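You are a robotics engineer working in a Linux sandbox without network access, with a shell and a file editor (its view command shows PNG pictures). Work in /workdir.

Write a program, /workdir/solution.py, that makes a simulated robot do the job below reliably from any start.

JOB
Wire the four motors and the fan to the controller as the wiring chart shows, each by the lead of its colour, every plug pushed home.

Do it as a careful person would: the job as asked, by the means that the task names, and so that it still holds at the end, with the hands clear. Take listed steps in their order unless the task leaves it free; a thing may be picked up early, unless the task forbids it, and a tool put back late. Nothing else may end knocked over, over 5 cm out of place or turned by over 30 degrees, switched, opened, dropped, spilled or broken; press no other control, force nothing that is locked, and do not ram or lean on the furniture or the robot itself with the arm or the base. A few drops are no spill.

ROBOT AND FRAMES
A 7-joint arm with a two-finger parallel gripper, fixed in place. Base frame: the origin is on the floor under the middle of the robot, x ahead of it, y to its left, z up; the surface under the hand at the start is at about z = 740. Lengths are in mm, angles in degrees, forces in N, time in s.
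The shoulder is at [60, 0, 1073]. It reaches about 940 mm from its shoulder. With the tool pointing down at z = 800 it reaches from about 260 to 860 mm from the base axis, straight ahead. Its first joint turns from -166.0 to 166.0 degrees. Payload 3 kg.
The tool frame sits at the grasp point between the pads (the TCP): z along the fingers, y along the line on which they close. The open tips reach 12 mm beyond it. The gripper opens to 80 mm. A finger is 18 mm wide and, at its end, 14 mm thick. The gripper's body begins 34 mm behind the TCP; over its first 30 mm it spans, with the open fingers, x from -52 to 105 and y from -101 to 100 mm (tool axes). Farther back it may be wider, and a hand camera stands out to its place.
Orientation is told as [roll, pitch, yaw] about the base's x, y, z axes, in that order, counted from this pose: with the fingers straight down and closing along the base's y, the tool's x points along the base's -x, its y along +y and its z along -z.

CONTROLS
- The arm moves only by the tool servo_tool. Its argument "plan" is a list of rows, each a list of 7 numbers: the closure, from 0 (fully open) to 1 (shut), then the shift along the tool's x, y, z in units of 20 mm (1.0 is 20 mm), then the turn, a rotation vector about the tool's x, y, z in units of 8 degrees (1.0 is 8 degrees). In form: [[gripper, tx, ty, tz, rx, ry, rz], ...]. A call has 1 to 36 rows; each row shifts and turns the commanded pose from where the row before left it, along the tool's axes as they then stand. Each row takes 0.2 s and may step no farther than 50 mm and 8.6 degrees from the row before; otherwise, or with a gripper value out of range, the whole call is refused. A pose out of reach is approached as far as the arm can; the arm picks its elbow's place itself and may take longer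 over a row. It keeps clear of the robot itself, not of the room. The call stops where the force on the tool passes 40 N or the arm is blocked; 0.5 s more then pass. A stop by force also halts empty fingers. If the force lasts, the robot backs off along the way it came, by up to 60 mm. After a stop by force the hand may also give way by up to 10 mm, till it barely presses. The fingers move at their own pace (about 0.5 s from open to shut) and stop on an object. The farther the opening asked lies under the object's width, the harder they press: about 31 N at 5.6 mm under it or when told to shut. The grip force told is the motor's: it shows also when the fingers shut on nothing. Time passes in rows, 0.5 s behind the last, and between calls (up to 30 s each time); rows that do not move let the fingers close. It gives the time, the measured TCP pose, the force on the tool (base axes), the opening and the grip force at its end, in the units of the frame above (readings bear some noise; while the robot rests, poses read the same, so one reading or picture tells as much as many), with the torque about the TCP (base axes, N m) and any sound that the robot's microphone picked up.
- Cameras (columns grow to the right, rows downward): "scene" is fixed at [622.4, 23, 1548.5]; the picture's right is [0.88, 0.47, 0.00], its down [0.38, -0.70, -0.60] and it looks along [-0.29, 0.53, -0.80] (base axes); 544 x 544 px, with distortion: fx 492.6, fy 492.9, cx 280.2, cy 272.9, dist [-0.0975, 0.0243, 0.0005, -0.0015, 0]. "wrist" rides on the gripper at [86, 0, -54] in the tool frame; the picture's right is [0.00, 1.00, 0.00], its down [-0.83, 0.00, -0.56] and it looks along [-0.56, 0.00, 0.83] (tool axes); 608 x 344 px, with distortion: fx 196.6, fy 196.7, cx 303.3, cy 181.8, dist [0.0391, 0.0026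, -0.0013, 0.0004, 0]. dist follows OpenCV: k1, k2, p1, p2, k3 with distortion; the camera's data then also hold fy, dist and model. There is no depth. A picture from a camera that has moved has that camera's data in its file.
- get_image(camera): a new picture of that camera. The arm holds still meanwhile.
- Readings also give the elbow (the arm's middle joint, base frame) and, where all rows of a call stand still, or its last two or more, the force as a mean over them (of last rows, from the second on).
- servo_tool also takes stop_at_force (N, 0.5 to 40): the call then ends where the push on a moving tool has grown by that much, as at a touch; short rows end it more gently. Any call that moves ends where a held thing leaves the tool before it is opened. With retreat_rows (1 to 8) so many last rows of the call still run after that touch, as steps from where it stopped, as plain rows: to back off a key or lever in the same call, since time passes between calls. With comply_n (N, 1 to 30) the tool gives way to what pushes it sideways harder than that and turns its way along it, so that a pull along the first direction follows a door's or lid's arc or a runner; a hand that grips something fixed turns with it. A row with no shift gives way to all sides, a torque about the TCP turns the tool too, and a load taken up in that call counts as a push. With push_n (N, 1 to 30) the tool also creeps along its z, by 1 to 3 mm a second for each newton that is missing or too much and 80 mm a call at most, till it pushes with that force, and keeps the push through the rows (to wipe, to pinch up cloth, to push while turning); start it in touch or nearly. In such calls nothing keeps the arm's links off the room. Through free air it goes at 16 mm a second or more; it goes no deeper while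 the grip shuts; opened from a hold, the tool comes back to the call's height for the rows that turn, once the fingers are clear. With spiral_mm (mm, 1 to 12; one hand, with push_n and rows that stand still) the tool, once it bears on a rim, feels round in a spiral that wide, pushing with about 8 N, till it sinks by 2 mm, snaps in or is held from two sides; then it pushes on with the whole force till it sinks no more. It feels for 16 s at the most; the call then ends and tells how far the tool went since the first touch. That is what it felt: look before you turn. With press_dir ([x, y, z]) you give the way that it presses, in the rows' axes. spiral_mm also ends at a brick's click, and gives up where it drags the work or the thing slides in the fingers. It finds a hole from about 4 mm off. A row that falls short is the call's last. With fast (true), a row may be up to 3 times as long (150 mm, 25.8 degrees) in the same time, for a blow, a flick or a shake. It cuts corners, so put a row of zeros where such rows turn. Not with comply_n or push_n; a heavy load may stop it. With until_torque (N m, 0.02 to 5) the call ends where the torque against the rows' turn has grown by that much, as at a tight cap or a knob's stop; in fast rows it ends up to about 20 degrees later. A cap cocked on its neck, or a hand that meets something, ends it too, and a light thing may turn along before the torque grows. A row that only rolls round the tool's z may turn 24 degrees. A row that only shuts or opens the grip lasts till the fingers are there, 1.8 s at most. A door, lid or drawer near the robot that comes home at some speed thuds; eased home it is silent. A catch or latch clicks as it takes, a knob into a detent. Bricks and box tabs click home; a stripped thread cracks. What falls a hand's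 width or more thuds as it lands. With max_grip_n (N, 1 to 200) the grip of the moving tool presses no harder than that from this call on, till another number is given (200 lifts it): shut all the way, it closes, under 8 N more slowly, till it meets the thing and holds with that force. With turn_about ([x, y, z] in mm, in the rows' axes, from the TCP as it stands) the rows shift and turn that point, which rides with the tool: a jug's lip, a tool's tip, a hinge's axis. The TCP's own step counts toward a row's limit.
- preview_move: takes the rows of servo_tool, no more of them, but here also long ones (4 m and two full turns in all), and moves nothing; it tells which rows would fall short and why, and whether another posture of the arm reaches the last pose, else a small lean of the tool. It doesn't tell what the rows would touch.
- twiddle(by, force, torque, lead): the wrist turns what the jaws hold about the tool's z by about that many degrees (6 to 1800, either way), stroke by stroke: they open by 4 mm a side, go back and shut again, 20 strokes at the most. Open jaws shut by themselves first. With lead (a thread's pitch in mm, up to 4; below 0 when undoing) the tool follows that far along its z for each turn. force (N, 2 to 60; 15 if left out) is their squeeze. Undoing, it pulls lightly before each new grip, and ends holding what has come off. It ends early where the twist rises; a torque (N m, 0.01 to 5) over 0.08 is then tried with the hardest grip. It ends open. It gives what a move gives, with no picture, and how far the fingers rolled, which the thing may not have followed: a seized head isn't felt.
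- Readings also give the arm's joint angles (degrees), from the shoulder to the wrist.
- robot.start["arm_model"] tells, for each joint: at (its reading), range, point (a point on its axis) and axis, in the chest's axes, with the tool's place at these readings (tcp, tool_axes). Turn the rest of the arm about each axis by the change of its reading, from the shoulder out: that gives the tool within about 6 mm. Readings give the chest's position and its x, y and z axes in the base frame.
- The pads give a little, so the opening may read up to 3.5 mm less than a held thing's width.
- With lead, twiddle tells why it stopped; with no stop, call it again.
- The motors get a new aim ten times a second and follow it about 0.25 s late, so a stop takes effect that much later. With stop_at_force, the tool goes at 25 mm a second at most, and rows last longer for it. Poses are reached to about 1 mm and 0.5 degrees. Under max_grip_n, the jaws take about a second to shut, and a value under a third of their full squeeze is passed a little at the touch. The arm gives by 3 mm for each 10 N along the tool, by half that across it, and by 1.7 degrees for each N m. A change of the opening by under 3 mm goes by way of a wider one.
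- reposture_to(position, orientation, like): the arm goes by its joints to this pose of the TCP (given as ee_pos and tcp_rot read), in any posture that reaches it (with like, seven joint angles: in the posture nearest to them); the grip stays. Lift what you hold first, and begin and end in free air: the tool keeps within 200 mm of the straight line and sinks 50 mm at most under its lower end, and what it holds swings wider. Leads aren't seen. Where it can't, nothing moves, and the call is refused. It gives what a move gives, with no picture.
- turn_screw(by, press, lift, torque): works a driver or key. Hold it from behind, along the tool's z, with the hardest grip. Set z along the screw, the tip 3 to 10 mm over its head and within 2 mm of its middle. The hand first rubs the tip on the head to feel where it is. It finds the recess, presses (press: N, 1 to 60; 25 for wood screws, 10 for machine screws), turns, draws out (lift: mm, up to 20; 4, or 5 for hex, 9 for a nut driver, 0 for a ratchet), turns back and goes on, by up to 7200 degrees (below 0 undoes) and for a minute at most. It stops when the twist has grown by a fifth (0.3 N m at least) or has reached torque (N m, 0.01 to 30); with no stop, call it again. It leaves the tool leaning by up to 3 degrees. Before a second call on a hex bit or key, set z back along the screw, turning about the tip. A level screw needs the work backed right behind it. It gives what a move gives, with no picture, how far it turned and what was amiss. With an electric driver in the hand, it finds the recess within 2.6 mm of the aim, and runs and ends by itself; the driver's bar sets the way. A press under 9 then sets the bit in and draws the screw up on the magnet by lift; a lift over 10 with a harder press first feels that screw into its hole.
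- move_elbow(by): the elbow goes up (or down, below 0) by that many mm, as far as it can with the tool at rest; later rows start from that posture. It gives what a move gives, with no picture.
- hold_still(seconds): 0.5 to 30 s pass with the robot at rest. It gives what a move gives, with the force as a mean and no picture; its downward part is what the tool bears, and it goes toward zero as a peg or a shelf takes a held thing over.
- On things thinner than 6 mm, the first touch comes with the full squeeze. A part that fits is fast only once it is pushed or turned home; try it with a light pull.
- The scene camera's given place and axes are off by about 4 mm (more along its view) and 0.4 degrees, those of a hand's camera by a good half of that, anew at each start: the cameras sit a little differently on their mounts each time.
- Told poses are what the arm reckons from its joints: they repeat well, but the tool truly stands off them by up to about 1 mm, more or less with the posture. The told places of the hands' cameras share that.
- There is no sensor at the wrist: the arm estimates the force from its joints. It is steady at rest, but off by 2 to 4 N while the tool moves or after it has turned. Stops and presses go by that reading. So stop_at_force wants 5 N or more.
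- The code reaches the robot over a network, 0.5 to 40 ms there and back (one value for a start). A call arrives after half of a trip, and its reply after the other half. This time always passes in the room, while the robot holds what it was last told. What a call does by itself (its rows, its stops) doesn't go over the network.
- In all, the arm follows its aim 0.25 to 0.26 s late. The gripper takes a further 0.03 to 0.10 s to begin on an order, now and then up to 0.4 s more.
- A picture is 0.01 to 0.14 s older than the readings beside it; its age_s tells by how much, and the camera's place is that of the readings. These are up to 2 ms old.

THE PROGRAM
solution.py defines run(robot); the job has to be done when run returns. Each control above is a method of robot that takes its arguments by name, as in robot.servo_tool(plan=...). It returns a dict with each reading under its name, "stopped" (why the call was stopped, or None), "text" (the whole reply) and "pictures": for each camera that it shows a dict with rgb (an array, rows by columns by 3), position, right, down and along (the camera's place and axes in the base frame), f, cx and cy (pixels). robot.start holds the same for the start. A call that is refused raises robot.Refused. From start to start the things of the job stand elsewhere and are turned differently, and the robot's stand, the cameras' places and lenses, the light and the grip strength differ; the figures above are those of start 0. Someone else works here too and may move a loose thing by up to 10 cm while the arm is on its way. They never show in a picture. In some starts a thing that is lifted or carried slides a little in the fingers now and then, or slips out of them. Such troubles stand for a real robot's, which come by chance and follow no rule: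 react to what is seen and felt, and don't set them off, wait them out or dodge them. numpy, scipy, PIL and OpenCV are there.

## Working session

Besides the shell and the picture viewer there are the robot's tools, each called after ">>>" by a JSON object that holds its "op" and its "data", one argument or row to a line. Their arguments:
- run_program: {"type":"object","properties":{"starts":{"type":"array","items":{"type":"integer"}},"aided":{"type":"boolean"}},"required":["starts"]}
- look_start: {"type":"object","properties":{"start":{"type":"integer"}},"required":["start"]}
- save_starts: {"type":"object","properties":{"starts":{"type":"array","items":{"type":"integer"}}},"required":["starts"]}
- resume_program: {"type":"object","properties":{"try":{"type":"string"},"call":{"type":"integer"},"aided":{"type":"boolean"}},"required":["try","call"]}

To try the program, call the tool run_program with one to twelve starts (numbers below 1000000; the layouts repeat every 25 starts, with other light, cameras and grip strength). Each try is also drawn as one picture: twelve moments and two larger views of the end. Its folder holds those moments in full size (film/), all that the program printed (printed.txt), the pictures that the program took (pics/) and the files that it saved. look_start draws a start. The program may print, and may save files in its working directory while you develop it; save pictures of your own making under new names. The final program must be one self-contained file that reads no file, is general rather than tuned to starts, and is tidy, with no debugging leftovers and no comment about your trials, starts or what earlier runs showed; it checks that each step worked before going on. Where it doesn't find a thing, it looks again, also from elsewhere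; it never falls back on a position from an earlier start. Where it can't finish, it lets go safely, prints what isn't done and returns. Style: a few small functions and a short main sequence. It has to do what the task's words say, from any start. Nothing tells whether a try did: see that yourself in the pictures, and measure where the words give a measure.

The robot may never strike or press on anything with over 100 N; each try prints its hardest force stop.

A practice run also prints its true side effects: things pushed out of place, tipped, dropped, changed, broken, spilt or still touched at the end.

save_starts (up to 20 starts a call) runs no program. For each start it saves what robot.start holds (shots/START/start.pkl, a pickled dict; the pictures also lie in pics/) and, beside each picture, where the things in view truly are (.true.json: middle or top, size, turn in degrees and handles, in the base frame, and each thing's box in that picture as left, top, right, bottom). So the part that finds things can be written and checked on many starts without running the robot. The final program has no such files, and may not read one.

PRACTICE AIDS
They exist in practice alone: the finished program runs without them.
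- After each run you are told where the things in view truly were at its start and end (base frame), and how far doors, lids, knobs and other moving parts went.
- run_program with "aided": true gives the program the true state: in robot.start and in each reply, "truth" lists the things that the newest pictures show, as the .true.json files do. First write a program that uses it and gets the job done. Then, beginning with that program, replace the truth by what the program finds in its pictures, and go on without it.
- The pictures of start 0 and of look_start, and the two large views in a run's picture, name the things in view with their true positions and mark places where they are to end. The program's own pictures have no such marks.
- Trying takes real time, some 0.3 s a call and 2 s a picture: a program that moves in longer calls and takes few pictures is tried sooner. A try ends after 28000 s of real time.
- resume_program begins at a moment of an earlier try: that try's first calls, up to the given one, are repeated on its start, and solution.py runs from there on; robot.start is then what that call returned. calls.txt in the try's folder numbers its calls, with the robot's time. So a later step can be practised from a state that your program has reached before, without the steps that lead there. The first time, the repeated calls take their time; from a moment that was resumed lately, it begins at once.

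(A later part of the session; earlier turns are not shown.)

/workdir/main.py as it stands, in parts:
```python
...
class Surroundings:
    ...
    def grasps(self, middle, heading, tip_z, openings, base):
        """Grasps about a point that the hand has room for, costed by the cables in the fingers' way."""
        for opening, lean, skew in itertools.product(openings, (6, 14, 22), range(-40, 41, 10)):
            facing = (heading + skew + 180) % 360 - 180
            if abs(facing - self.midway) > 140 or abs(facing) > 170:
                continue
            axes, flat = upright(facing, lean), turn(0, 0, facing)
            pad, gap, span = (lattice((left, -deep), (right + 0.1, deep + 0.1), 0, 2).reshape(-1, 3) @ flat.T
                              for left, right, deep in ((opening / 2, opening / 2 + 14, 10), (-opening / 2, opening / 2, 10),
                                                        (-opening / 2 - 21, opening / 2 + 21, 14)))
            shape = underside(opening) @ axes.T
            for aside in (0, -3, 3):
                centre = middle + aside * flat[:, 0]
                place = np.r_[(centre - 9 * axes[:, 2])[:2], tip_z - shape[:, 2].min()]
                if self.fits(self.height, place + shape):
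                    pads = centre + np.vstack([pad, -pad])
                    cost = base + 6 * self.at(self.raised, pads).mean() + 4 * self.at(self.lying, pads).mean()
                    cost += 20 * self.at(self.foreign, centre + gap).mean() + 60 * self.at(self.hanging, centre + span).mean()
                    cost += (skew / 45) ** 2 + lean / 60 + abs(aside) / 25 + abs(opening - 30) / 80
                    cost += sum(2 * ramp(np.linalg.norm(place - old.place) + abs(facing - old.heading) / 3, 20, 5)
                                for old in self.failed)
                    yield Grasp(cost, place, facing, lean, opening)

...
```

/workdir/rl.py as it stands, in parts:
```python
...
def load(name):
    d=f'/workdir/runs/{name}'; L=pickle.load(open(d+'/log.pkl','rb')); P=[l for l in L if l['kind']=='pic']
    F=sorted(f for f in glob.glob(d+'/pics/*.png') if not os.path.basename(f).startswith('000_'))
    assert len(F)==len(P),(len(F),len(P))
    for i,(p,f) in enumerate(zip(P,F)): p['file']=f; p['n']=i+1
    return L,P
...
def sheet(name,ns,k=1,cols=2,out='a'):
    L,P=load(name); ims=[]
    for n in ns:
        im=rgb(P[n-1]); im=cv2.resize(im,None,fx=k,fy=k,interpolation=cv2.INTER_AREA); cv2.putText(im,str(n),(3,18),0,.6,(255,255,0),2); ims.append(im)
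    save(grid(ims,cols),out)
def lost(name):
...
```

```bash
cd /workdir; for s in 3 11 14; do echo "== $s"; grep -v " OK$" runs/012_start$s/steps.txt; done; grep OK runs/012_start11/steps.txt
```

```text
== 3
c25 p8 b>None -14,-69,6 h30 s0.89 err -1,1,0/3 G0.2(k-10 l6 o31) take 15.4 dz-0.4 down 7,-142,14 --
c41 p12 b>None -48,-115,6 h0 s0.89 err 0,-1,0/-1 G0.1(k0 l6 o31) take 15.4 dz0.3 down -62,-174,14 --
c57 p16 g>None 231,-42,6 h-20 s0.91 err 1,0,0/2 G0.3(k10 l14 o31) take 15.4 dz-0.2 STOP(40N@251,-130,21) down 251,-131,15 --
c197 p60 g>80 251,-122,6 h0 s0.88 err 1,1,0/-1 G0.8(k-10 l6 o26) STOP(touch@251,-128,22) take None dz9.0 --
c213 p64 g>80 251,-122,6 h0 s0.89 err 1,1,0/-1 G2.2(k-40 l6 o31) take 26.2 dz0.9 down 221,-173,14 --
check -285=-0.5 -217=-1.25 -149=-0.5 -80=-1.0 -40=-0.25 0=0.0 40=-1.25 80=-0.25 142=-0.75 210=-1.0 push(no -286,-17,44) push(no -217,-17,44) push(no -150,-18,43) push(no -80,-18,44) push(no -40,-17,44) push(no -0,-17,44) push(no 39,-18,44) push(no 80,-18,43) push(no 142,-17,44) push(no 210,-19,44)

== 11
c25 p8 y>None -257,-117,6 h-20 s0.82 err 1,1,2/-4 G0.1(k0 l6 o31) take 15.0 dz0.2 down -273,-176,14 --
c41 p12 b>None -42,-52,6 h-10 s0.91 err 2,1,2/1 G0.1(k0 l6 o31) take 15.2 dz-0.1 down -43,-158,14 --
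c57 p16 g>None 155,-54,6 h-30 s0.90 err 1,1,2/1 G0.3(k10 l14 o31) take 15.2 dz-0.3 down 217,-173,15 --
c73 p20 g>None 176,-156,6 h10 s0.89 err 1,1,2/0 G0.2(k0 l6 o26) take 15.0 dz-0.3 STOP(touch@260,-138,24) down 259,-140,14 --
c169 p49 b>-40 -2,-118,6 h-50 s0.85 err 2,0,2/6 G2.4(k-8 l6 o22) STOP(40N@-27,-136,13) take 4.6 dz0.2 down -54,-184,12 --
c233 p68 g>80 257,-132,6 h0 s0.83 err 1,0,2/-1 G2.7(k4 l6 o22) take 3.0 dz-0.1 down 225,-223,12 --
c249 p72 g>80 214,-152,6 h10 s0.84 err -0,1,2/2 G2.7(k-8 l6 o22) take 3.0 dz-0.2 down 284,-247,12 --
c266 p76 g>142 292,-189,6 h-10 s0.84 err 1,0,1/1 t86/14 G2.5(k-4 l6 o22) STOP(touch@282,-239,12) take 3.0 dz0.0 down 227,-239,12 --
check -285=0.5 -217=0.25 -149=-0.5 -80=0.0 -40=1.5 0=-0.5 40=-0.75 80=-0.75 142=-1.75 210=-0.75 push(no -286,-17,44) push(no -218,-19,44) push(no -149,-18,44) push(no -81,-18,44) push(no -40,-20,45) push(no 0,-18,44) push(no 40,-18,44) push(no 80,-18,44) push(no 142,-17,43) push(no 210,-18,44)

== 14
c25 p8 y>None -262,-24,6 h20 s0.82 err -1,1,3/4 G0.6(k-20 l22 o31) take 15.1 dz-0.0 STOP(touch@-318,-131,26) down -318,-132,16 --
c41 p12 b>None 11,-70,6 h20 s0.89 err 1,2,2/-2 t89/12 G0.3(k0 l6 o31) take 15.3 dz0.3 down 61,-103,14 --
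c57 p16 g>None 209,-77,6 h30 s0.88 err 0,0,3/-4 G0.1(k0 l6 o31) take 15.3 dz-0.0 down 261,-132,14 --
c73 p20 r>0 -121,-29,6 h30 s0.86 err -0,1,3/-1 G2.5(k-10 l6 o22) take 2.6 dz0.2 down -119,-132,12 --
c89 p24 r>-285 -143,-73,6 h-10 s0.86 err 0,1,3/-2 G1.7(k40 l22 o31) take 26.0 dz-0.2 down -189,-105,16 --
check -285=-1.25 -217=-0.75 -149=-0.25 -80=0.5 -40=-0.5 0=-0.75 40=0.0 80=-0.5 142=-1.0 210=0.0 push(no -285,-17,44) push(no -218,-17,45) push(no -149,-18,44) push(no -80,-19,45) push(no -40,-18,45) push(no -0,-17,45) push(no 40,-17,44) push(no 80,-18,44) push(no 142,-18,44) push(no 210,-18,45)

c89 p25 r>-285 -162,-93,6 h-10 s0.89 err 1,1,2/1 G0.1(k0 l6 o31) take 15.0 dz0.0 push(snap -286,-17,46) OK
c105 p30 r>0 -114,-98,6 h-50 s0.87 err 2,1,2/0 G0.1(k0 l6 o31) take 15.0 dz-0.1 push(snap -1,-17,45) OK
c121 p35 y>-80 -264,-159,6 h-20 s0.86 err 1,1,2/2 G0.1(k0 l6 o31) take 15.0 dz-0.8 push(snap -80,-14,44) OK
c137 p40 y>-217 -298,-112,6 h60 s0.84 err -0,1,2/-5 G0.1(k0 l6 o31) take 15.2 dz-0.4 push(snap -218,-17,44) OK
c153 p45 b>-149 -43,-147,6 h-10 s0.89 err 2,1,2/0 G0.1(k0 l6 o31) take 15.0 dz-0.8 push(snap -150,-17,44) OK
c185 p54 b>-40 -24,-174,6 h-80 s0.87 err 1,-1,2/-2 G0.2(k10 l6 o31) take 15.2 dz0.0 push(snap -41,-18,43) OK
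c201 p59 w>210 61,-150,6 h-10 s0.85 err 2,1,2/-2 G0.1(k0 l6 o31) take 15.0 dz-0.8 push(snap 210,-15,43) OK
c217 p64 w>40 13,-135,6 h70 s0.83 err 1,0,2/3 G0.1(k0 l6 o31) take 15.2 dz-0.6 push(snap 40,-14,45) OK
c282 p81 g>142 240,-189,6 h-20 s0.83 err 2,1,1/-4 t86/14 G1.7(k-40 l14 o37) take 15.2 dz-0.4 push(snap 142,-20,46) OK
c298 p86 g>80 251,-127,6 h-50 s0.85 err 2,0,2/7 G0.1(k0 l6 o31) take 15.0 dz-0.2 push(snap 80,-17,44) OK
```

View /workdir/runs/012_start11/film.png

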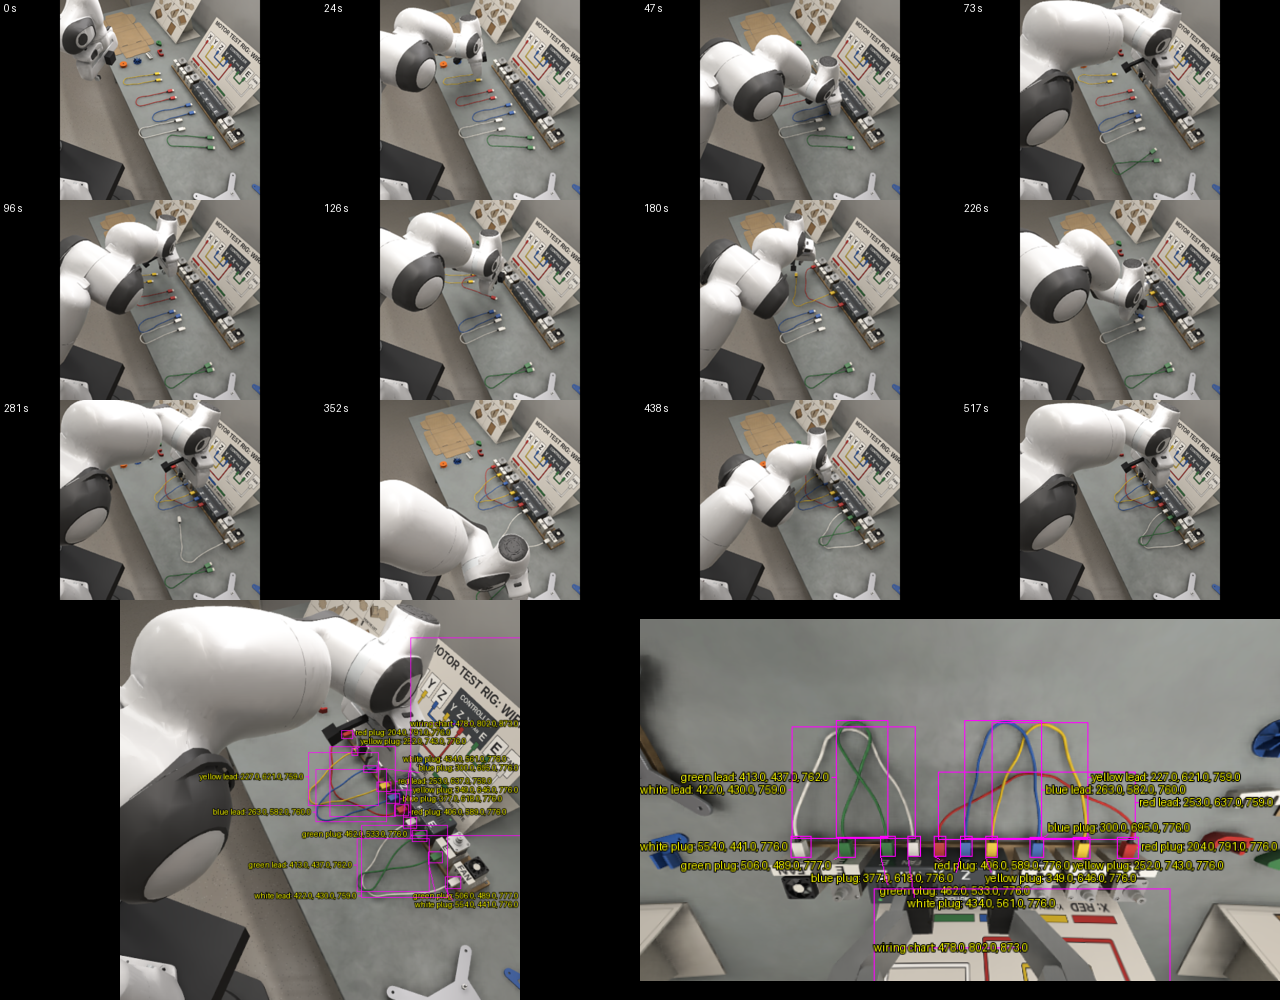

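```bash
cd /workdir && sed -i 's|cost += (skew / 45) \*\* 2 + lean|cost += abs(skew / 30) ** 3 + lean|' main.py && cat main.py dev.py > solution.py
```

```text
(no output)
```

>>> {"op": "run_program", "data": {
  "starts": [101,102,104,105,106,107,108,109,110,120],
  "aided": true
}}

```text
start 101: the program ran to its end; ended at 431 s after 314 calls; force stops 0; side effects: none; picture: runs/013_start101/film.png
truly, at the start (base frame, mm): red lead middle [208.0, 549.0, 743.0]; red plug middle [299.0, 613.0, 745.0], turned -67.0 degrees; red plug middle [317.0, 569.0, 745.0], turned -67.0 degrees; yellow lead middle [108.0, 612.0, 743.0]; yellow plug middle [199.0, 678.0, 745.0], turned -67.0 degrees; yellow plug middle [218.0, 634.0, 745.0], turned -67.0 degrees; blue lead middle [304.0, 422.0, 743.0]; blue plug middle [360.0, 518.0, 745.0], turned -43.0 degrees; blue plug middle [395.0, 485.0, 745.0], turned -43.0 degrees; green lead middle [424.0, 183.0, 742.0]; green plug middle [444.0, 293.0, 745.0], turned -23.0 degrees; green plug middle [489.0, 275.0, 745.0], turned -23.0 degrees; white lead middle [462.0, 349.0, 743.0]; white plug middle [541.0, 423.0, 745.0], turned -53.0 degrees; white plug middle [571.0, 385.0, 745.0], turned -53.0 degrees
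truly, at the end (base frame, mm): red lead middle [323.0, 567.0, 759.0]; red plug middle [275.0, 720.0, 776.0], turned -45.0 degrees; red plug middle [476.0, 519.0, 776.0], turned -45.0 degrees; yellow lead middle [297.0, 551.0, 759.0]; yellow plug middle [323.0, 672.0, 776.0], turned -45.0 degrees; yellow plug middle [420.0, 575.0, 776.0], turned -45.0 degrees; blue lead middle [340.0, 520.0, 760.0]; blue plug middle [448.0, 547.0, 775.0], turned -45.0 degrees; blue plug middle [371.0, 624.0, 776.0], turned -45.0 degrees; green lead middle [480.0, 362.0, 760.0]; green plug middle [533.0, 462.0, 776.0], turned -45.0 degrees; green plug middle [577.0, 418.0, 776.0], turned -45.0 degrees; white lead middle [490.0, 363.0, 760.0]; white plug middle [505.0, 490.0, 776.0], turned -45.0 degrees; white plug middle [625.0, 370.0, 776.0], turned -45.0 degrees; wiring chart middle [575.0, 756.0, 873.0], turned -53.0 degrees
y'b'g'RRYYBbBWWGG[10] cpu 34

start 102: the program ran to its end; ended at 403 s after 297 calls; force stops 0; side effects: none; picture: runs/013_start102/film.png
truly, at the start (base frame, mm): red lead middle [194.0, 524.0, 743.0]; red plug middle [221.0, 630.0, 745.0], turned -25.0 degrees; red plug middle [264.0, 612.0, 745.0], turned -27.0 degrees; yellow lead middle [73.0, 655.0, 743.0]; yellow plug middle [148.0, 738.0, 745.0], turned -55.0 degrees; yellow plug middle [176.0, 699.0, 745.0], turned -55.0 degrees; blue lead middle [236.0, 443.0, 759.0]; blue plug middle [304.0, 529.0, 748.0], turned 117.0 degrees; blue plug middle [313.0, 515.0, 749.0], turned 40.0 degrees; green lead middle [430.0, 301.0, 743.0]; green plug middle [461.0, 409.0, 745.0], turned -28.0 degrees; green plug middle [503.0, 386.0, 745.0], turned -28.0 degrees; white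 lead middle [324.0, 451.0, 743.0]; white plug middle [411.0, 522.0, 745.0], turned -61.0 degrees; white plug middle [432.0, 479.0, 745.0], turned -63.0 degrees; orange pulley middle [-85.0, 742.0, 748.0], turned -45.0 degrees
truly, at the end (base frame, mm): red lead middle [252.0, 638.0, 759.0]; red plug middle [204.0, 791.0, 776.0], turned -45.0 degrees; red plug middle [406.0, 589.0, 776.0], turned -45.0 degrees; yellow lead middle [227.0, 621.0, 759.0]; yellow plug middle [252.0, 743.0, 776.0], turned -45.0 degrees; yellow plug middle [349.0, 646.0, 776.0], turned -45.0 degrees; blue lead middle [263.0, 582.0, 761.0]; blue plug middle [300.0, 695.0, 776.0], turned -45.0 degrees; blue plug middle [377.0, 618.0, 776.0], turned -45.0 degrees; green lead middle [409.0, 442.0, 759.0]; green plug middle [506.0, 489.0, 776.0], turned -45.0 degrees; green plug middle [462.0, 533.0, 776.0], turned -45.0 degrees; white lead middle [434.0, 449.0, 769.0]; white plug middle [434.0, 561.0, 776.0], turned -45.0 degrees; white plug middle [554.0, 441.0, 777.0], turned -45.0 degrees; wiring chart middle [568.0, 739.0, 873.0], turned -54.0 degrees
y'g'RRYYbBBWWGG[10] cpu 32

start 104: the program ran to its end; ended at 519 s after 377 calls; force stops 1, the hardest at 64 N; side effects: none; picture: runs/013_start104/film.png
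truly, at the start (base frame, mm): red lead middle [167.0, 616.0, 744.0]; red plug middle [273.0, 694.0, 745.0], turned -64.0 degrees; red plug middle [261.0, 524.0, 745.0], turned -122.0 degrees; yellow lead middle [167.0, 624.0, 745.0]; yellow plug middle [228.0, 733.0, 746.0], turned -42.0 degrees; yellow plug middle [275.0, 645.0, 745.0], turned -54.0 degrees; blue lead middle [309.0, 393.0, 743.0]; blue plug middle [384.0, 476.0, 745.0], turned -55.0 degrees; blue plug middle [412.0, 437.0, 745.0], turned -55.0 degrees; green lead middle [442.0, 281.0, 743.0]; green plug middle [528.0, 352.0, 745.0], turned -63.0 degrees; green plug middle [550.0, 310.0, 745.0], turned -63.0 degrees; white lead middle [381.0, 322.0, 743.0]; white plug middle [446.0, 413.0, 745.0], turned -49.0 degrees; white plug middle [478.0, 377.0, 745.0], turned -49.0 degrees; bed carriage middle [675.0, 117.0, 768.0], turned -45.0 degrees
truly, at the end (base frame, mm): red lead middle [323.0, 568.0, 759.0]; red plug middle [275.0, 720.0, 776.0], turned -45.0 degrees; red plug middle [476.0, 519.0, 777.0], turned -45.0 degrees; yellow lead middle [299.0, 550.0, 758.0]; yellow plug middle [323.0, 672.0, 776.0], turned -45.0 degrees; yellow plug middle [420.0, 575.0, 776.0], turned -45.0 degrees; blue lead middle [334.0, 511.0, 760.0]; blue plug middle [371.0, 624.0, 776.0], turned -45.0 degrees; blue plug middle [448.0, 547.0, 776.0], turned -45.0 degrees; green lead middle [475.0, 375.0, 764.0]; green plug middle [577.0, 418.0, 777.0], turned -45.0 degrees; green plug middle [533.0, 462.0, 776.0], turned -45.0 degrees; white lead middle [494.0, 359.0, 760.0]; white plug middle [505.0, 490.0, 776.0], turned -45.0 degrees; white plug middle [625.0, 370.0, 776.0], turned -45.0 degrees; wiring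 chart middle [535.0, 790.0, 873.0], turned -52.0 degrees
y'b'g'RRYYBBWWgggggGG[10] cpu 44

start 105: the program ran to its end; ended at 514 s after 372 calls; force stops 0; side effects: none; picture: runs/013_start105/film.png
truly, at the start (base frame, mm): red lead middle [213.0, 518.0, 743.0]; red plug middle [309.0, 574.0, 745.0], turned -72.0 degrees; red plug middle [324.0, 528.0, 746.0], turned -72.0 degrees; yellow lead middle [142.0, 651.0, 743.0]; yellow plug middle [208.0, 741.0, 745.0], turned -49.0 degrees; yellow plug middle [240.0, 705.0, 745.0], turned -49.0 degrees; blue lead middle [339.0, 495.0, 743.0]; blue plug middle [362.0, 607.0, 745.0], turned -47.0 degrees; blue plug middle [395.0, 572.0, 745.0], turned -47.0 degrees; green lead middle [539.0, 218.0, 743.0]; green plug middle [561.0, 328.0, 745.0], turned -24.0 degrees; green plug middle [605.0, 308.0, 745.0], turned -24.0 degrees; white lead middle [418.0, 294.0, 743.0]; white plug middle [421.0, 406.0, 745.0], turned -14.0 degrees; white plug middle [468.0, 395.0, 745.0], turned -14.0 degrees; bed carriage middle [675.0, 117.0, 768.0], turned -45.0 degrees
truly, at the end (base frame, mm): red lead middle [331.0, 575.0, 765.0]; red plug middle [476.0, 519.0, 776.0], turned -45.0 degrees; red plug middle [275.0, 720.0, 776.0], turned -45.0 degrees; yellow lead middle [297.0, 551.0, 758.0]; yellow plug middle [323.0, 672.0, 776.0], turned -45.0 degrees; yellow plug middle [420.0, 575.0, 775.0], turned -45.0 degrees; blue lead middle [347.0, 506.0, 761.0]; blue plug middle [371.0, 624.0, 776.0], turned -45.0 degrees; blue plug middle [448.0, 547.0, 776.0], turned -45.0 degrees; green lead middle [477.0, 365.0, 758.0]; green plug middle [533.0, 462.0, 775.0], turned -45.0 degrees; green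 plug middle [577.0, 418.0, 775.0], turned -45.0 degrees; white lead middle [494.0, 359.0, 759.0]; white plug middle [505.0, 490.0, 776.0], turned -45.0 degrees; white plug middle [625.0, 370.0, 776.0], turned -45.0 degrees; wiring chart middle [553.0, 754.0, 873.0], turned -40.0 degrees
y'b'b'g'Rb'RYYbbBbBWWGG[10] cpu 44

start 106: the program ran to its end; ended at 653 s after 505 calls; force stops 0; side effects: none; picture: runs/013_start106/film.png
truly, at the start (base frame, mm): red lead middle [187.0, 562.0, 743.0]; red plug middle [244.0, 658.0, 745.0], turned -43.0 degrees; red plug middle [279.0, 626.0, 745.0], turned -43.0 degrees; yellow lead middle [14.0, 536.0, 743.0]; yellow plug middle [69.0, 634.0, 745.0], turned -42.0 degrees; yellow plug middle [105.0, 602.0, 745.0], turned -42.0 degrees; blue lead middle [236.0, 501.0, 743.0]; blue plug middle [321.0, 574.0, 745.0], turned -62.0 degrees; blue plug middle [343.0, 532.0, 745.0], turned -62.0 degrees; green lead middle [430.0, 315.0, 744.0]; green plug middle [503.0, 401.0, 746.0], turned -48.0 degrees; green plug middle [529.0, 364.0, 745.0], turned -55.0 degrees; white lead middle [389.0, 334.0, 745.0]; white plug middle [318.0, 429.0, 745.0], turned 20.0 degrees; white plug middle [437.0, 450.0, 745.0], turned -14.0 degrees; orange pulley middle [-120.0, 707.0, 748.0], turned -45.0 degrees
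truly, at the end (base frame, mm): red lead middle [217.0, 602.0, 760.0]; red plug middle [169.0, 756.0, 776.0], turned -45.0 degrees; red plug middle [370.0, 554.0, 776.0], turned -45.0 degrees; yellow lead middle [193.0, 585.0, 758.0]; yellow plug middle [217.0, 708.0, 776.0], turned -45.0 degrees; yellow plug middle [314.0, 611.0, 776.0], turned -45.0 degrees; blue lead middle [234.0, 554.0, 762.0]; blue plug middle [342.0, 582.0, 777.0], turned -45.0 degrees; blue plug middle [265.0, 659.0, 776.0], turned -45.0 degrees; green lead middle [388.0, 347.0, 754.0]; green plug middle [413.0, 288.0, 750.0], turned 75.0 degrees; green plug middle [485.0, 317.0, 749.0], turned 1.0 degrees; white lead middle [391.0, 391.0, 758.0]; white plug middle [399.0, 526.0, 776.0], turned -45.0 degrees; white plug middle [519.0, 405.0, 775.0], turned -44.0 degrees; wiring chart middle [479.0, 770.0, 873.0], turned -58.0 degrees
b'b'g'g'RRYYBBWWggGggggggggggggggggg cpu 70

start 107: the program ran to its end; ended at 833 s after 536 calls; force stops 0; side effects: none; picture: runs/013_start107/film.png
truly, at the start (base frame, mm): red lead middle [221.0, 572.0, 744.0]; red plug middle [210.0, 687.0, 746.0], turned -5.0 degrees; red plug middle [274.0, 671.0, 745.0], turned -15.0 degrees; yellow lead middle [211.0, 671.0, 743.0]; yellow plug middle [252.0, 776.0, 745.0], turned -33.0 degrees; yellow plug middle [291.0, 748.0, 745.0], turned -32.0 degrees; blue lead middle [352.0, 498.0, 743.0]; blue plug middle [375.0, 607.0, 745.0], turned -24.0 degrees; blue plug middle [419.0, 587.0, 745.0], turned -24.0 degrees; green lead middle [446.0, 359.0, 743.0]; green plug middle [509.0, 444.0, 745.0], turned -56.0 degrees; green plug middle [553.0, 412.0, 745.0], turned -55.0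 degrees; white lead middle [337.0, 418.0, 744.0]; white plug middle [364.0, 527.0, 746.0], turned -27.0 degrees; white plug middle [409.0, 505.0, 745.0], turned -27.0 degrees
truly, at the end (base frame, mm): red lead middle [368.0, 580.0, 756.0]; red plug middle [441.0, 625.0, 776.0], turned -46.0 degrees; red plug middle [348.0, 703.0, 748.0], turned -89.0 degrees; yellow lead middle [263.0, 656.0, 757.0]; yellow plug middle [287.0, 778.0, 776.0], turned -45.0 degrees; yellow plug middle [384.0, 681.0, 776.0], turned -45.0 degrees; blue lead middle [308.0, 605.0, 763.0]; blue plug middle [190.0, 636.0, 750.0], turned 41.0 degrees; blue plug middle [335.0, 730.0, 776.0], turned -45.0 degrees; green lead middle [442.0, 471.0, 758.0]; green plug middle [497.0, 568.0, 775.0], turned -45.0 degrees; green plug middle [541.0, 524.0, 776.0], turned -45.0 degrees; white lead middle [447.0, 482.0, 758.0]; white plug middle [469.0, 597.0, 776.0], turned -46.0 degrees; white plug middle [589.0, 476.0, 776.0], turned -45.0 degrees; wiring chart middle [569.0, 800.0, 873.0], turned -37.0 degrees
y'y'b'b'g'RrrrrYYBBw'WWGGrBrb'rRbbbBbbr cpu 71

start 108: the program ran to its end; ended at 461 s after 316 calls; force stops 0; side effects: none; picture: runs/013_start108/film.png
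truly, at the start (base frame, mm): red lead middle [229.0, 500.0, 743.0]; red plug middle [288.0, 595.0, 745.0], turned -44.0 degrees; red plug middle [322.0, 561.0, 745.0], turned -44.0 degrees; yellow lead middle [177.0, 578.0, 743.0]; yellow plug middle [185.0, 690.0, 745.0], turned -17.0 degrees; yellow plug middle [231.0, 676.0, 745.0], turned -17.0 degrees; blue lead middle [381.0, 439.0, 743.0]; blue plug middle [407.0, 548.0, 745.0], turned -26.0 degrees; blue plug middle [450.0, 526.0, 745.0], turned -26.0 degrees; green lead middle [476.0, 192.0, 743.0]; green plug middle [490.0, 304.0, 745.0], turned -20.0 degrees; green plug middle [535.0, 287.0, 745.0], turned -20.0 degrees; white lead middle [482.0, 332.0, 743.0]; white plug middle [559.0, 393.0, 745.0], turned -43.0 degrees; white plug middle [595.0, 360.0, 745.0], turned -43.0 degrees; bed carriage middle [675.0, 117.0, 768.0], turned -45.0 degrees
truly, at the end (base frame, mm): red lead middle [323.0, 567.0, 759.0]; red plug middle [275.0, 720.0, 776.0], turned -45.0 degrees; red plug middle [476.0, 519.0, 776.0], turned -45.0 degrees; yellow lead middle [298.0, 550.0, 759.0]; yellow plug middle [323.0, 672.0, 776.0], turned -45.0 degrees; yellow plug middle [420.0, 575.0, 776.0], turned -45.0 degrees; blue lead middle [341.0, 518.0, 762.0]; blue plug middle [448.0, 547.0, 776.0], turned -45.0 degrees; blue plug middle [371.0, 624.0, 776.0], turned -45.0 degrees; green lead middle [480.0, 370.0, 761.0]; green plug middle [577.0, 418.0, 777.0], turned -45.0 degrees; green plug middle [533.0, 462.0, 776.0], turned -45.0 degrees; white lead middle [485.0, 374.0, 759.0]; white plug middle [504.0, 491.0, 776.0], turned -45.0 degrees; white plug middle [625.0, 370.0, 776.0], turned -45.0 degrees; wiring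 chart middle [662.0, 687.0, 873.0], turned -46.0 degrees
y'b'g'RRYYBBWWgGG[10] cpu 34

start 109: the program ran to its end; ended at 399 s after 300 calls; force stops 0; side effects: none; picture: runs/013_start109/film.png
truly, at the start (base frame, mm): red lead middle [176.0, 648.0, 743.0]; red plug middle [253.0, 716.0, 745.0], turned -62.0 degrees; red plug middle [275.0, 674.0, 745.0], turned -62.0 degrees; yellow lead middle [16.0, 555.0, 741.0]; yellow plug middle [91.0, 638.0, 745.0], turned -55.0 degrees; yellow plug middle [119.0, 599.0, 746.0], turned -55.0 degrees; blue lead middle [182.0, 513.0, 743.0]; blue plug middle [233.0, 613.0, 745.0], turned -40.0 degrees; blue plug middle [270.0, 582.0, 745.0], turned -40.0 degrees; green lead middle [362.0, 306.0, 743.0]; green plug middle [409.0, 408.0, 745.0], turned -37.0 degrees; green plug middle [447.0, 379.0, 745.0], turned -37.0 degrees; white lead middle [356.0, 437.0, 743.0]; white plug middle [399.0, 540.0, 745.0], turned -35.0 degrees; white plug middle [438.0, 513.0, 745.0], turned -35.0 degrees
truly, at the end (base frame, mm): red lead middle [218.0, 673.0, 758.0]; red plug middle [169.0, 826.0, 776.0], turned -44.0 degrees; red plug middle [370.0, 625.0, 776.0], turned -45.0 degrees; yellow lead middle [191.0, 657.0, 759.0]; yellow plug middle [217.0, 778.0, 776.0], turned -45.0 degrees; yellow plug middle [314.0, 681.0, 776.0], turned -45.0 degrees; blue lead middle [230.0, 615.0, 760.0]; blue plug middle [265.0, 730.0, 776.0], turned -45.0 degrees; blue plug middle [342.0, 653.0, 776.0], turned -45.0 degrees; green lead middle [371.0, 471.0, 760.0]; green plug middle [427.0, 568.0, 776.0], turned -45.0 degrees; green plug middle [471.0, 524.0, 776.0], turned -45.0 degrees; white lead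 middle [387.0, 465.0, 759.0]; white plug middle [398.0, 596.0, 776.0], turned -45.0 degrees; white plug middle [519.0, 476.0, 776.0], turned -45.0 degrees; wiring chart middle [496.0, 786.0, 873.0], turned -44.0 degrees
b'g'RRYYBbBWWGG[9] cpu 33

start 110: the program ran to its end; ended at 402 s after 297 calls; force stops 0; side effects: none; picture: runs/013_start110/film.png
truly, at the start (base frame, mm): red lead middle [231.0, 466.0, 743.0]; red plug middle [293.0, 559.0, 745.0], turned -46.0 degrees; red plug middle [326.0, 524.0, 745.0], turned -46.0 degrees; yellow lead middle [97.0, 579.0, 743.0]; yellow plug middle [174.0, 660.0, 745.0], turned -56.0 degrees; yellow plug middle [201.0, 620.0, 745.0], turned -56.0 degrees; blue lead middle [374.0, 423.0, 745.0]; blue plug middle [391.0, 532.0, 745.0], turned -23.0 degrees; blue plug middle [438.0, 516.0, 746.0], turned -23.0 degrees; green lead middle [444.0, 219.0, 743.0]; green plug middle [509.0, 311.0, 745.0], turned -48.0 degrees; green plug middle [541.0, 275.0, 745.0], turned -48.0 degrees; white lead middle [386.0, 405.0, 744.0]; white plug middle [492.0, 448.0, 745.0], turned -80.0 degrees; white plug middle [496.0, 394.0, 746.0], turned -82.0 degrees
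truly, at the end (base frame, mm): red lead middle [323.0, 567.0, 759.0]; red plug middle [275.0, 720.0, 776.0], turned -45.0 degrees; red plug middle [476.0, 519.0, 776.0], turned -45.0 degrees; yellow lead middle [295.0, 579.0, 776.0]; yellow plug middle [323.0, 672.0, 776.0], turned -45.0 degrees; yellow plug middle [420.0, 575.0, 777.0], turned -45.0 degrees; blue lead middle [368.0, 494.0, 760.0]; blue plug middle [371.0, 624.0, 776.0], turned -45.0 degrees; blue plug middle [448.0, 547.0, 776.0], turned -45.0 degrees; green lead middle [478.0, 365.0, 759.0]; green plug middle [533.0, 462.0, 775.0], turned -45.0 degrees; green plug middle [577.0, 418.0, 776.0], turned -45.0 degrees; white lead middle [479.0, 392.0, 762.0]; white plug middle [505.0, 490.0, 776.0], turned -45.0 degrees; white plug middle [625.0, 370.0, 776.0], turned -45.0 degrees; wiring chart middle [604.0, 685.0, 873.0], turned -48.0 degrees
b'b'g'RRYYBBWWGG[10] cpu 32

start 120: the program ran to its end; ended at 515 s after 373 calls; force stops 0; side effects: none; picture: runs/013_start120/film.png
truly, at the start (base frame, mm): red lead middle [97.0, 528.0, 743.0]; red plug middle [146.0, 628.0, 745.0], turned -38.0 degrees; red plug middle [184.0, 599.0, 745.0], turned -40.0 degrees; yellow lead middle [-20.0, 514.0, 741.0]; yellow plug middle [47.0, 605.0, 745.0], turned -42.0 degrees; yellow plug middle [55.0, 587.0, 745.0], turned -33.0 degrees; blue lead middle [190.0, 479.0, 743.0]; blue plug middle [262.0, 566.0, 745.0], turned -48.0 degrees; blue plug middle [287.0, 531.0, 745.0], turned -48.0 degrees; green lead middle [330.0, 251.0, 743.0]; green plug middle [366.0, 357.0, 745.0], turned -31.0 degrees; green plug middle [407.0, 332.0, 745.0], turned -31.0 degrees; white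 lead middle [270.0, 450.0, 743.0]; white plug middle [357.0, 519.0, 745.0], turned -59.0 degrees; white plug middle [378.0, 478.0, 745.0], turned -65.0 degrees
truly, at the end (base frame, mm): red lead middle [216.0, 602.0, 759.0]; red plug middle [168.0, 756.0, 776.0], turned -45.0 degrees; red plug middle [370.0, 554.0, 776.0], turned -45.0 degrees; yellow lead middle [191.0, 586.0, 760.0]; yellow plug middle [217.0, 708.0, 776.0], turned -45.0 degrees; yellow plug middle [314.0, 610.0, 776.0], turned -45.0 degrees; blue lead middle [227.0, 547.0, 759.0]; blue plug middle [265.0, 659.0, 776.0], turned -45.0 degrees; blue plug middle [342.0, 583.0, 776.0], turned -45.0 degrees; green lead middle [371.0, 401.0, 759.0]; green plug middle [426.0, 498.0, 775.0], turned -45.0 degrees; green plug middle [471.0, 453.0, 776.0], turned -45.0 degrees; white lead middle [387.0, 395.0, 758.0]; white plug middle [398.0, 526.0, 775.0], turned -45.0 degrees; white plug middle [519.0, 406.0, 776.0], turned -45.0 degrees; wiring chart middle [560.0, 657.0, 873.0], turned -47.0 degrees
b'w'g'RRyyyyYYBBWwWGG[10] cpu 43
```

```bash
cd /workdir; for s in 104 106 109; do echo "== $s"; grep -v " OK$" runs/013_start$s/steps.txt | cut -c1-330 | head -22; done; python -c "
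from rl import *
for s in (104,105,106,107,109,120): print(s,lost('013_start%d'%s))"
```

```text
== 104
c25 p8 y>None -232,-64,6 h-10 s0.87 err 0,1,1/-1 G0.1(k0 l6 o31) take 15.4 dz-0.5 down -283,-156,14 --
c41 p12 b>None -35,-106,6 h-10 s0.90 err 1,0,1/0 G0.1(k0 l6 o31) take 15.4 dz0.1 down -36,-167,14 --
c57 p16 g>None 155,-92,6 h-20 s0.88 err 1,-0,1/-2 G0.1(k0 l6 o31) take 15.4 dz0.1 STOP(touch@222,-169,22) down 224,-168,14 --
c201 p60 g>80 195,-153,6 h0 s0.87 err 2,-1,1/-4 G2.8(k40 l6 o37) take 25.6 dz-0.5 STOP(touch@256,-120,24) down 256,-121,14 --
c217 p64 g>80 250,-114,6 h-10 s0.82 err 1,-1,1/4 G2.9(k-14 l6 o22) take 3.5 dz0.5 down 248,-236,12 --
c233 p68 g>142 258,-168,6 h-10 s0.84 err 1,-0,0/1 t87/13 G2.7(k10 l6 o22) take 3.5 dz0.0 STOP(2: the force on the tool passed its limit at 64 N (the readi@262,-147,13) down 264,-145,12 --
c249 p72 g>142 276,-118,9 h-30 s0.81 err 1,-0,1/-5 t90/19 G1.3(k-30 l6 o31) take 27.2 dz-0.5 STOP(touch@274,-175,24) down 274,-175,15 --
c265 p76 g>80 258,-177,6 h30 s0.78 err 1,-1,0/-2 t91/11 G3.7(k8 l6 o14) take 3.2 dz0.1 down 218,-301,12 --
check -285=-0.25 -217=0.0 -149=0.75 -80=-0.25 -40=0.25 0=-1.0 40=-0.5 80=-1.25 142=-2.0 210=-1.0 push(no -286,-18,43) push(no -218,-17,44) push(no -149,-18,45) push(no -80,-18,44) push(no -40,-18,44) push(no -0,-18,44) push(no 40,-18,44) push(no 80,-17,44) push(no 142,-18,43) push(no 210,-18,44)

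== 106
c25 p8 b>None -48,-32,6 h-20 s0.85 err 1,1,1/-3 G0.4(k10 l22 o31) take 15.0 dz-0.4 down 62,-105,16 --
c41 p12 b>None 5,-96,6 h20 s0.88 err 1,2,1/-4 G0.1(k0 l6 o31) take 15.0 dz-0.2 down -7,-155,14 --
c57 p16 g>None 202,-26,6 h0 s0.87 err 0,1,-0/3 G0.4(k0 l22 o31) take 15.0 dz-0.4 down 273,-105,16 --
c73 p20 g>None 242,-64,6 h0 s0.86 err 1,1,1/5 G0.2(k10 l6 o31) take 15.0 dz-0.6 down 260,-138,14 --
c217 p64 g>80 249,-157,6 h-80 s0.83 err 1,1,-0/0 t87/14 G0.6(k20 l6 o31) take 3.2 dz0.1 down 220,-194,14 --
c229 p68 g>80 238,-172,9 h-50 s0.85 err 1,1,0/4 t90/18 G0.2(k10 l6 o26) STOP(touch@234,-175,24) take None dz8.8 --
c264 p78 g>80 138,-23,6 h-10 s0.52 err 1,3,-1/1 t83/16 G1.0(k10 l22 o31) take 15.4 dz-0.5 push(no it sank and bears 81,-27,47) down 240,-131,16 --
c279 p82 g>142 seat142=None 243,-103,13 h0 s0.71 err 1,1,3/86 t80/24 G0.8(k-20 l6 o31) take 10.2 dz0.4 topple --
c294 p86 g>80 190,-108,13 h20 s0.53 err -0,5,-2/25 t57/38 G9.0(k-10 l6 o37) take 10.2 dz0.4 topple --
c306 p90 g>142 223,-92,9 h10 s0.74 err 2,3,0/-5 t90/17 G2.3(k0 l6 o26) STOP(touch@227,-94,27) take None dz12.8 --
c321 p94 g>142 221,-92,9 h10 s0.74 err 1,2,0/-4 t90/17 G3.0(k-10 l22 o26) take 10.2 dz0.6 topple --
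c336 p98 g>80 210,-126,9 h0 s0.63 err -0,4,-4/24 t72/31 G3.0(k0 l6 o26) take 10.2 dz1.7 topple --
c351 p102 g>80 188,-132,13 h-10 s0.71 err -0,3,-3/-8 t96/23 G3.9(k10 l6 o26) take 10.2 dz0.7 topple --
c366 p106 g>142 206,-150,9 h-30 s0.71 err 1,2,0/7 t90/19 G0.7(k20 l6 o31) take 10.2 dz0.8 topple --
c381 p110 g>142 181,-155,9 h-40 s0.75 err 1,1,-1/2 t90/19 G3.0(k-10 l6 o26) take 10.2 dz1.9 topple --
c396 p114 g>80 171,-76,6 h20 s0.65 err 1,3,-3/-7 t90/17 G5.3(k20 l22 o26) take 10.2 dz-1.0 topple --
c411 p118 g>80 161,-89,13 h40 s0.68 err 1,1,4/0 t90/18 G1.4(k10 l22 o31) take 9.9 dz-0.3 topple --
c426 p122 g>142 194,-171,9 h-50 s0.76 err 2,2,-1/4 t90/19 G0.2(k10 l6 o26) take 10.2 dz0.5 topple --
c441 p126 g>142 185,-157,9 h-40 s0.76 err 1,2,-1/3 t90/19 G1.5(k20 l6 o31) take 10.2 dz-0.2 topple --
c456 p130 g>80 174,-78,9 h30 s0.65 err 1,3,0/-2 t90/17 G7.1(k-44 l6 o22) STOP(touch@191,-114,17) take 0.0 dz4.9 down 286,-141,12 --
c473 p134 g>80 178,-77,9 h30 s0.60 err 1,2,1/-7 t90/17 G5.4(k8 l6 o14) STOP(touch@197,-112,16) take 1.9 dz3.5 STOP(touch@283,-134,16) down 281,-133,13 --
c488 p138 g>142 253,-98,9 h0 s0.78 err 1,3,0/-90 t87/18 G0.1(k10 l6 o31) take 10.2 dz0.1 topple --
== 109
c26 p8 b>None -89,-116,6 h10 s0.87 err 0,0,1/5 G1.6(k0 l6 o26) STOP(touch@-85,-121,17) take 15.2 dz2.6 STOP(touch@-58,-170,16) down -58,-169,14 --
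c43 p12 g>None 180,-137,6 h10 s0.90 err -0,-0,1/2 G0.1(k0 l6 o31) STOP(touch@182,-142,13) take 15.2 dz-0.3 down 209,-190,14 --
c139 p41 b>-149 -86,-114,6 h10 s0.72 err 0,1,1/-2 G2.4(k14 l6 o22) take 2.8 dz0.7 down -63,-207,12 --
check -285=-1.0 -217=-0.5 -149=0.25 -80=-1.0 -40=0.0 0=-0.25 40=-0.5 80=-1.25 142=-1.0 210=-0.5 push(no -218,-17,44) push(no -150,-18,44) push(no -80,-17,44) push(no -40,-17,44) push(no -0,-18,44) push(no 40,-17,44) push(no 80,-17,44) push(no 142,-18,44) push(no 210,-17,44)

104 ([], 10)
105 ([], 10)
106 (['green142 out between p77 and p78', 'white210 out between p130 and p131'], 8)
107 (['blue-40 out between p97 and p98', 'red0 out between p101 and p102', 'blue-149 out between p106 and p107'], 8)
109 ([], 10)
120 ([], 10)
```

```bash
cd /workdir && cat runs/013_start107/steps.txt | cut -c1-200
```

```text
c25 p8 y>None -240,-38,6 h10 s0.84 err 1,1,1/-2 G0.6(k0 l22 o31) take 15.2 dz-0.1 down -296,-146,16 --
c41 p12 y>None -194,-31,6 h10 s0.77 err -0,2,1/5 G0.4(k0 l22 o31) take 15.2 dz-0.3 down -258,-152,16 --
c57 p16 b>None -34,-70,6 h20 s0.91 err 1,1,1/-1 G0.2(k0 l6 o31) take 15.2 dz0.5 down -32,-161,14 --
c73 p20 b>None 13,-79,6 h20 s0.90 err 0,1,1/-1 G0.2(k10 l6 o31) take 15.2 dz0.3 down 112,-110,14 --
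c89 p24 g>None 176,-91,6 h-10 s0.91 err 1,0,1/1 G0.1(k0 l6 o31) take 15.2 dz0.8 STOP(touch@236,-155,26) down 235,-157,14 --
c105 p29 r>0 -151,-97,6 h30 s0.88 err 0,1,1/0 G0.1(k0 l6 o31) take 15.2 dz-0.1 push(snap -1,-17,44) OK
c124 p34 r>-285 -229,-210,6 h90 s0.86 err 1,0,-0/-4 G0.9(k0 l6 o26) take 15.2 dz3.1 push(no -284,-43,51) STOP(touch@-196,-164,18) down -196,-165,14 --
c143 p39 r>-285 -202,-160,6 h60 s0.85 err 0,1,1/-6 G0.1(k0 l6 o31) take 15.2 dz0.3 push(no -285,-43,48) down -177,-128,14 --
c162 p44 r>-285 -181,-119,6 h40 s0.86 err 0,1,-0/-1 G0.1(k0 l6 o31) take 15.2 dz-0.0 push(no -284,-42,49) down -143,-104,14 --
c181 p49 r>-285 -145,-96,6 h20 s0.87 err 1,2,-0/-3 t89/11 G0.1(k0 l6 o31) take 15.2 dz0.4 push(no -285,-43,51) down -103,-102,14 --
c197 p54 y>-80 -259,-137,6 h30 s0.85 err 1,1,1/-1 G0.1(k0 l6 o31) take 15.2 dz0.1 push(snap -81,-16,45) OK
c213 p59 y>-217 -290,-157,6 h70 s0.80 err 1,1,1/-7 G0.1(k0 l6 o31) take 15.2 dz0.1 push(snap -218,-19,44) OK
c229 p64 b>-149 -41,-133,6 h40 s0.89 err 1,1,1/-4 G0.1(k0 l6 o31) take 15.2 dz-0.3 push(snap -150,-18,44) OK
c245 p69 b>-40 119,-101,6 h-60 s0.82 err 2,0,-1/-5 t84/15 G0.1(k10 l6 o31) take 15.5 dz-0.2 push(snap -41,-16,44) OK
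c262 p73 w>None -51,-112,6 h20 s0.78 err 0,1,-1/3 t84/16 G5.5(k-10 l6 o26) STOP(touch@-49,-117,19) take 15.0 dz5.4 STOP(touch@11,-153,21) down 11,-153,14 --
c278 p78 w>210 53,-130,6 h0 s0.86 err 0,1,1/0 G0.3(k0 l6 o26) take 15.2 dz-0.1 push(snap 209,-18,44) OK
c294 p83 w>40 -18,-158,13 h60 s0.81 err 0,-1,2/-6 t96/17 G4.6(k30 l6 o37) take 15.0 dz2.0 push(snap 40,-17,46) OK
c310 p88 g>80 236,-151,18 h0 s0.78 err 1,0,1/5 t97/17 G0.1(k0 l6 o31) take 15.2 dz-0.1 push(snap 79,-17,42) OK
c326 p93 g>142 239,-110,6 h-50 s0.89 err 1,0,1/4 G0.1(k0 l6 o31) take 15.2 dz-0.4 push(snap 141,-17,44) OK
c343 p97 r>-285 -100,-90,6 h40 s0.73 err -0,1,1/0 G2.9(k24 l6 o22) STOP(touch@-55,-130,14) take 2.8 dz1.5 down -35,-165,12 --
c359 p102 b>-40 seat-40=None -15,-40,24 h10 s0.70 err -1,2,-3/4 t85/17 G4.0(k-20 l14 o37) take 15.5 dz-0.2 push(snap -44,-37,40) OK
c375 p106 r>0 seat0=None seat-40=None -89,-119,6 h30 s0.75 err 2,1,1/-4 G2.5(k-2 l6 o22) take 2.8 dz1.4 down -62,-184,12 --
c389 p110 b>None seat-149=None -52,-74,24 h50 s0.79 err -0,0,0/6 t88/20 G5.9(k-20 l6 o31) take 0.0 dz-1.3 down -28,-162,30 --
c405 p114 r>0 -80,-154,6 h40 s0.86 err -0,1,1/-4 G3.4(k70 l6 o22) take 3.2 dz1.7 STOP(touch@-46,-243,14) down -46,-244,12 --
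c421 p119 r>0 -103,-206,6 h60 s0.77 err -0,-0,1/0 G3.2(k10 l6 o37) take 15.2 dz-0.2 push(snap -0,-15,45) OK
c437 p123 b>-149 -80,-87,9 h40 s0.67 err 0,1,1/3 t77/20 G3.5(k18 l6 o22) take 3.0 dz1.7 down -30,-285,12 --
c453 p127 b>-40 -49,-74,9 h50 s0.85 err 1,1,0/-2 t83/18 G6.3(k-20 l6 o31) take 15.2 dz2.5 down -50,-163,15 --
c472 p132 b>-40 -45,-91,9 h10 s0.79 err -0,2,0/1 t78/22 G3.9(k-10 l6 o31) take 15.2 dz2.1 push(no it sank and bears -39,-31,54) down -69,-182,15 --
c488 p137 b>-149 -79,-185,6 h60 s0.87 err 1,1,-1/-3 t90/14 G0.1(k0 l6 o31) take 15.5 dz-0.4 push(snap -150,-18,47) OK
c507 p142 b>-40 -78,-246,13 h120 s0.68 err -0,-1,2/11 t62/29 G0.3(k0 l6 o31) take 15.5 dz-0.0 push(no it sank and bears -41,-22,54) down -75,-190,19 --
c526 p147 b>-40 -83,-191,13 h110 s0.69 err -1,-2,2/11 t63/29 G0.3(k0 l6 o31) take 15.5 dz-0.4 push(no -38,-22,36) down -225,-190,19 --
c534 p151 r>-285 -121,-21,9 h40 s0.64 err 1,2,1/84 t89/17 G- --
```

```bash
cd /workdir && python - <<'EOF'
from rl import *
sheet('013_start107',[30,34,35,39,45,49],1,2)
L,P=load('013_start107')
k=0
for i,l in enumerate(L):
    if l['kind']=='run' and 'push_n' in l['opts']:
        k+=1
        if k in (2,3):
            for m in L[i-2:i+1]:
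                if m['kind']=='run': print(m['pose'][0],[x for x in m['text'].split('\n') if not x.startswith(('chest','joint','elbow','clock','ee_'))])
EOF
```

```text
[-284.5  -42.5   50.6] ['tcp_rot: [0.0, -5.9, 44.9]', 'contact_force: [-2.1, 0.8, -0.2]', 'torque: [-0.01, -0.31, 0.18]', 'opening: 15.2', 'grip_force: 28.2', 'out of reach, approached as far as the arm can: row 18 (row 18: the arm is stretched; short by 11.0 mm and 0.0 degrees)']
[-284.5  -42.5   50.6] ['tcp_rot: [0.0, -5.9, 44.9]', 'contact_force: [-2.8, 1.1, 0.8]', 'mean force: [-2.62, 0.77, 0.95]', 'torque: [-0.02, -0.4, 0.13]', 'opening: 15.2', 'grip_force: 27.9', 'out of reach, approached as far as the arm can: row 1, 2, 3, 4, 5, 6 (row 1: the arm is stretched; short by 0.0 mm and 0.0 degrees)']
[-285.1  -43.2   48. ] ['tcp_rot: [0.0, -6.0, 45.0]', 'contact_force: [-0.8, 1.6, 0.1]', 'torque: [-0.06, -0.24, 0.1]', 'opening: 15.2', 'grip_force: 28.0', 'out of reach, approached as far as the arm can: row 14 (row 14: the arm is stretched; short by 11.0 mm and 0.0 degrees)']
[-285.1  -43.1   48.2] ['tcp_rot: [0.0, -6.0, 45.0]', 'contact_force: [0.1, 1.3, -0.8]', 'mean force: [0.29, 1.79, -0.48]', 'torque: [0.01, -0.09, 0.09]', 'opening: 15.2', 'grip_force: 27.8', 'out of reach, approached as far as the arm can: row 1, 2, 3, 4, 5, 6 (row 1: the arm is stretched; short by 0.0 mm and 0.0 degrees)']
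```

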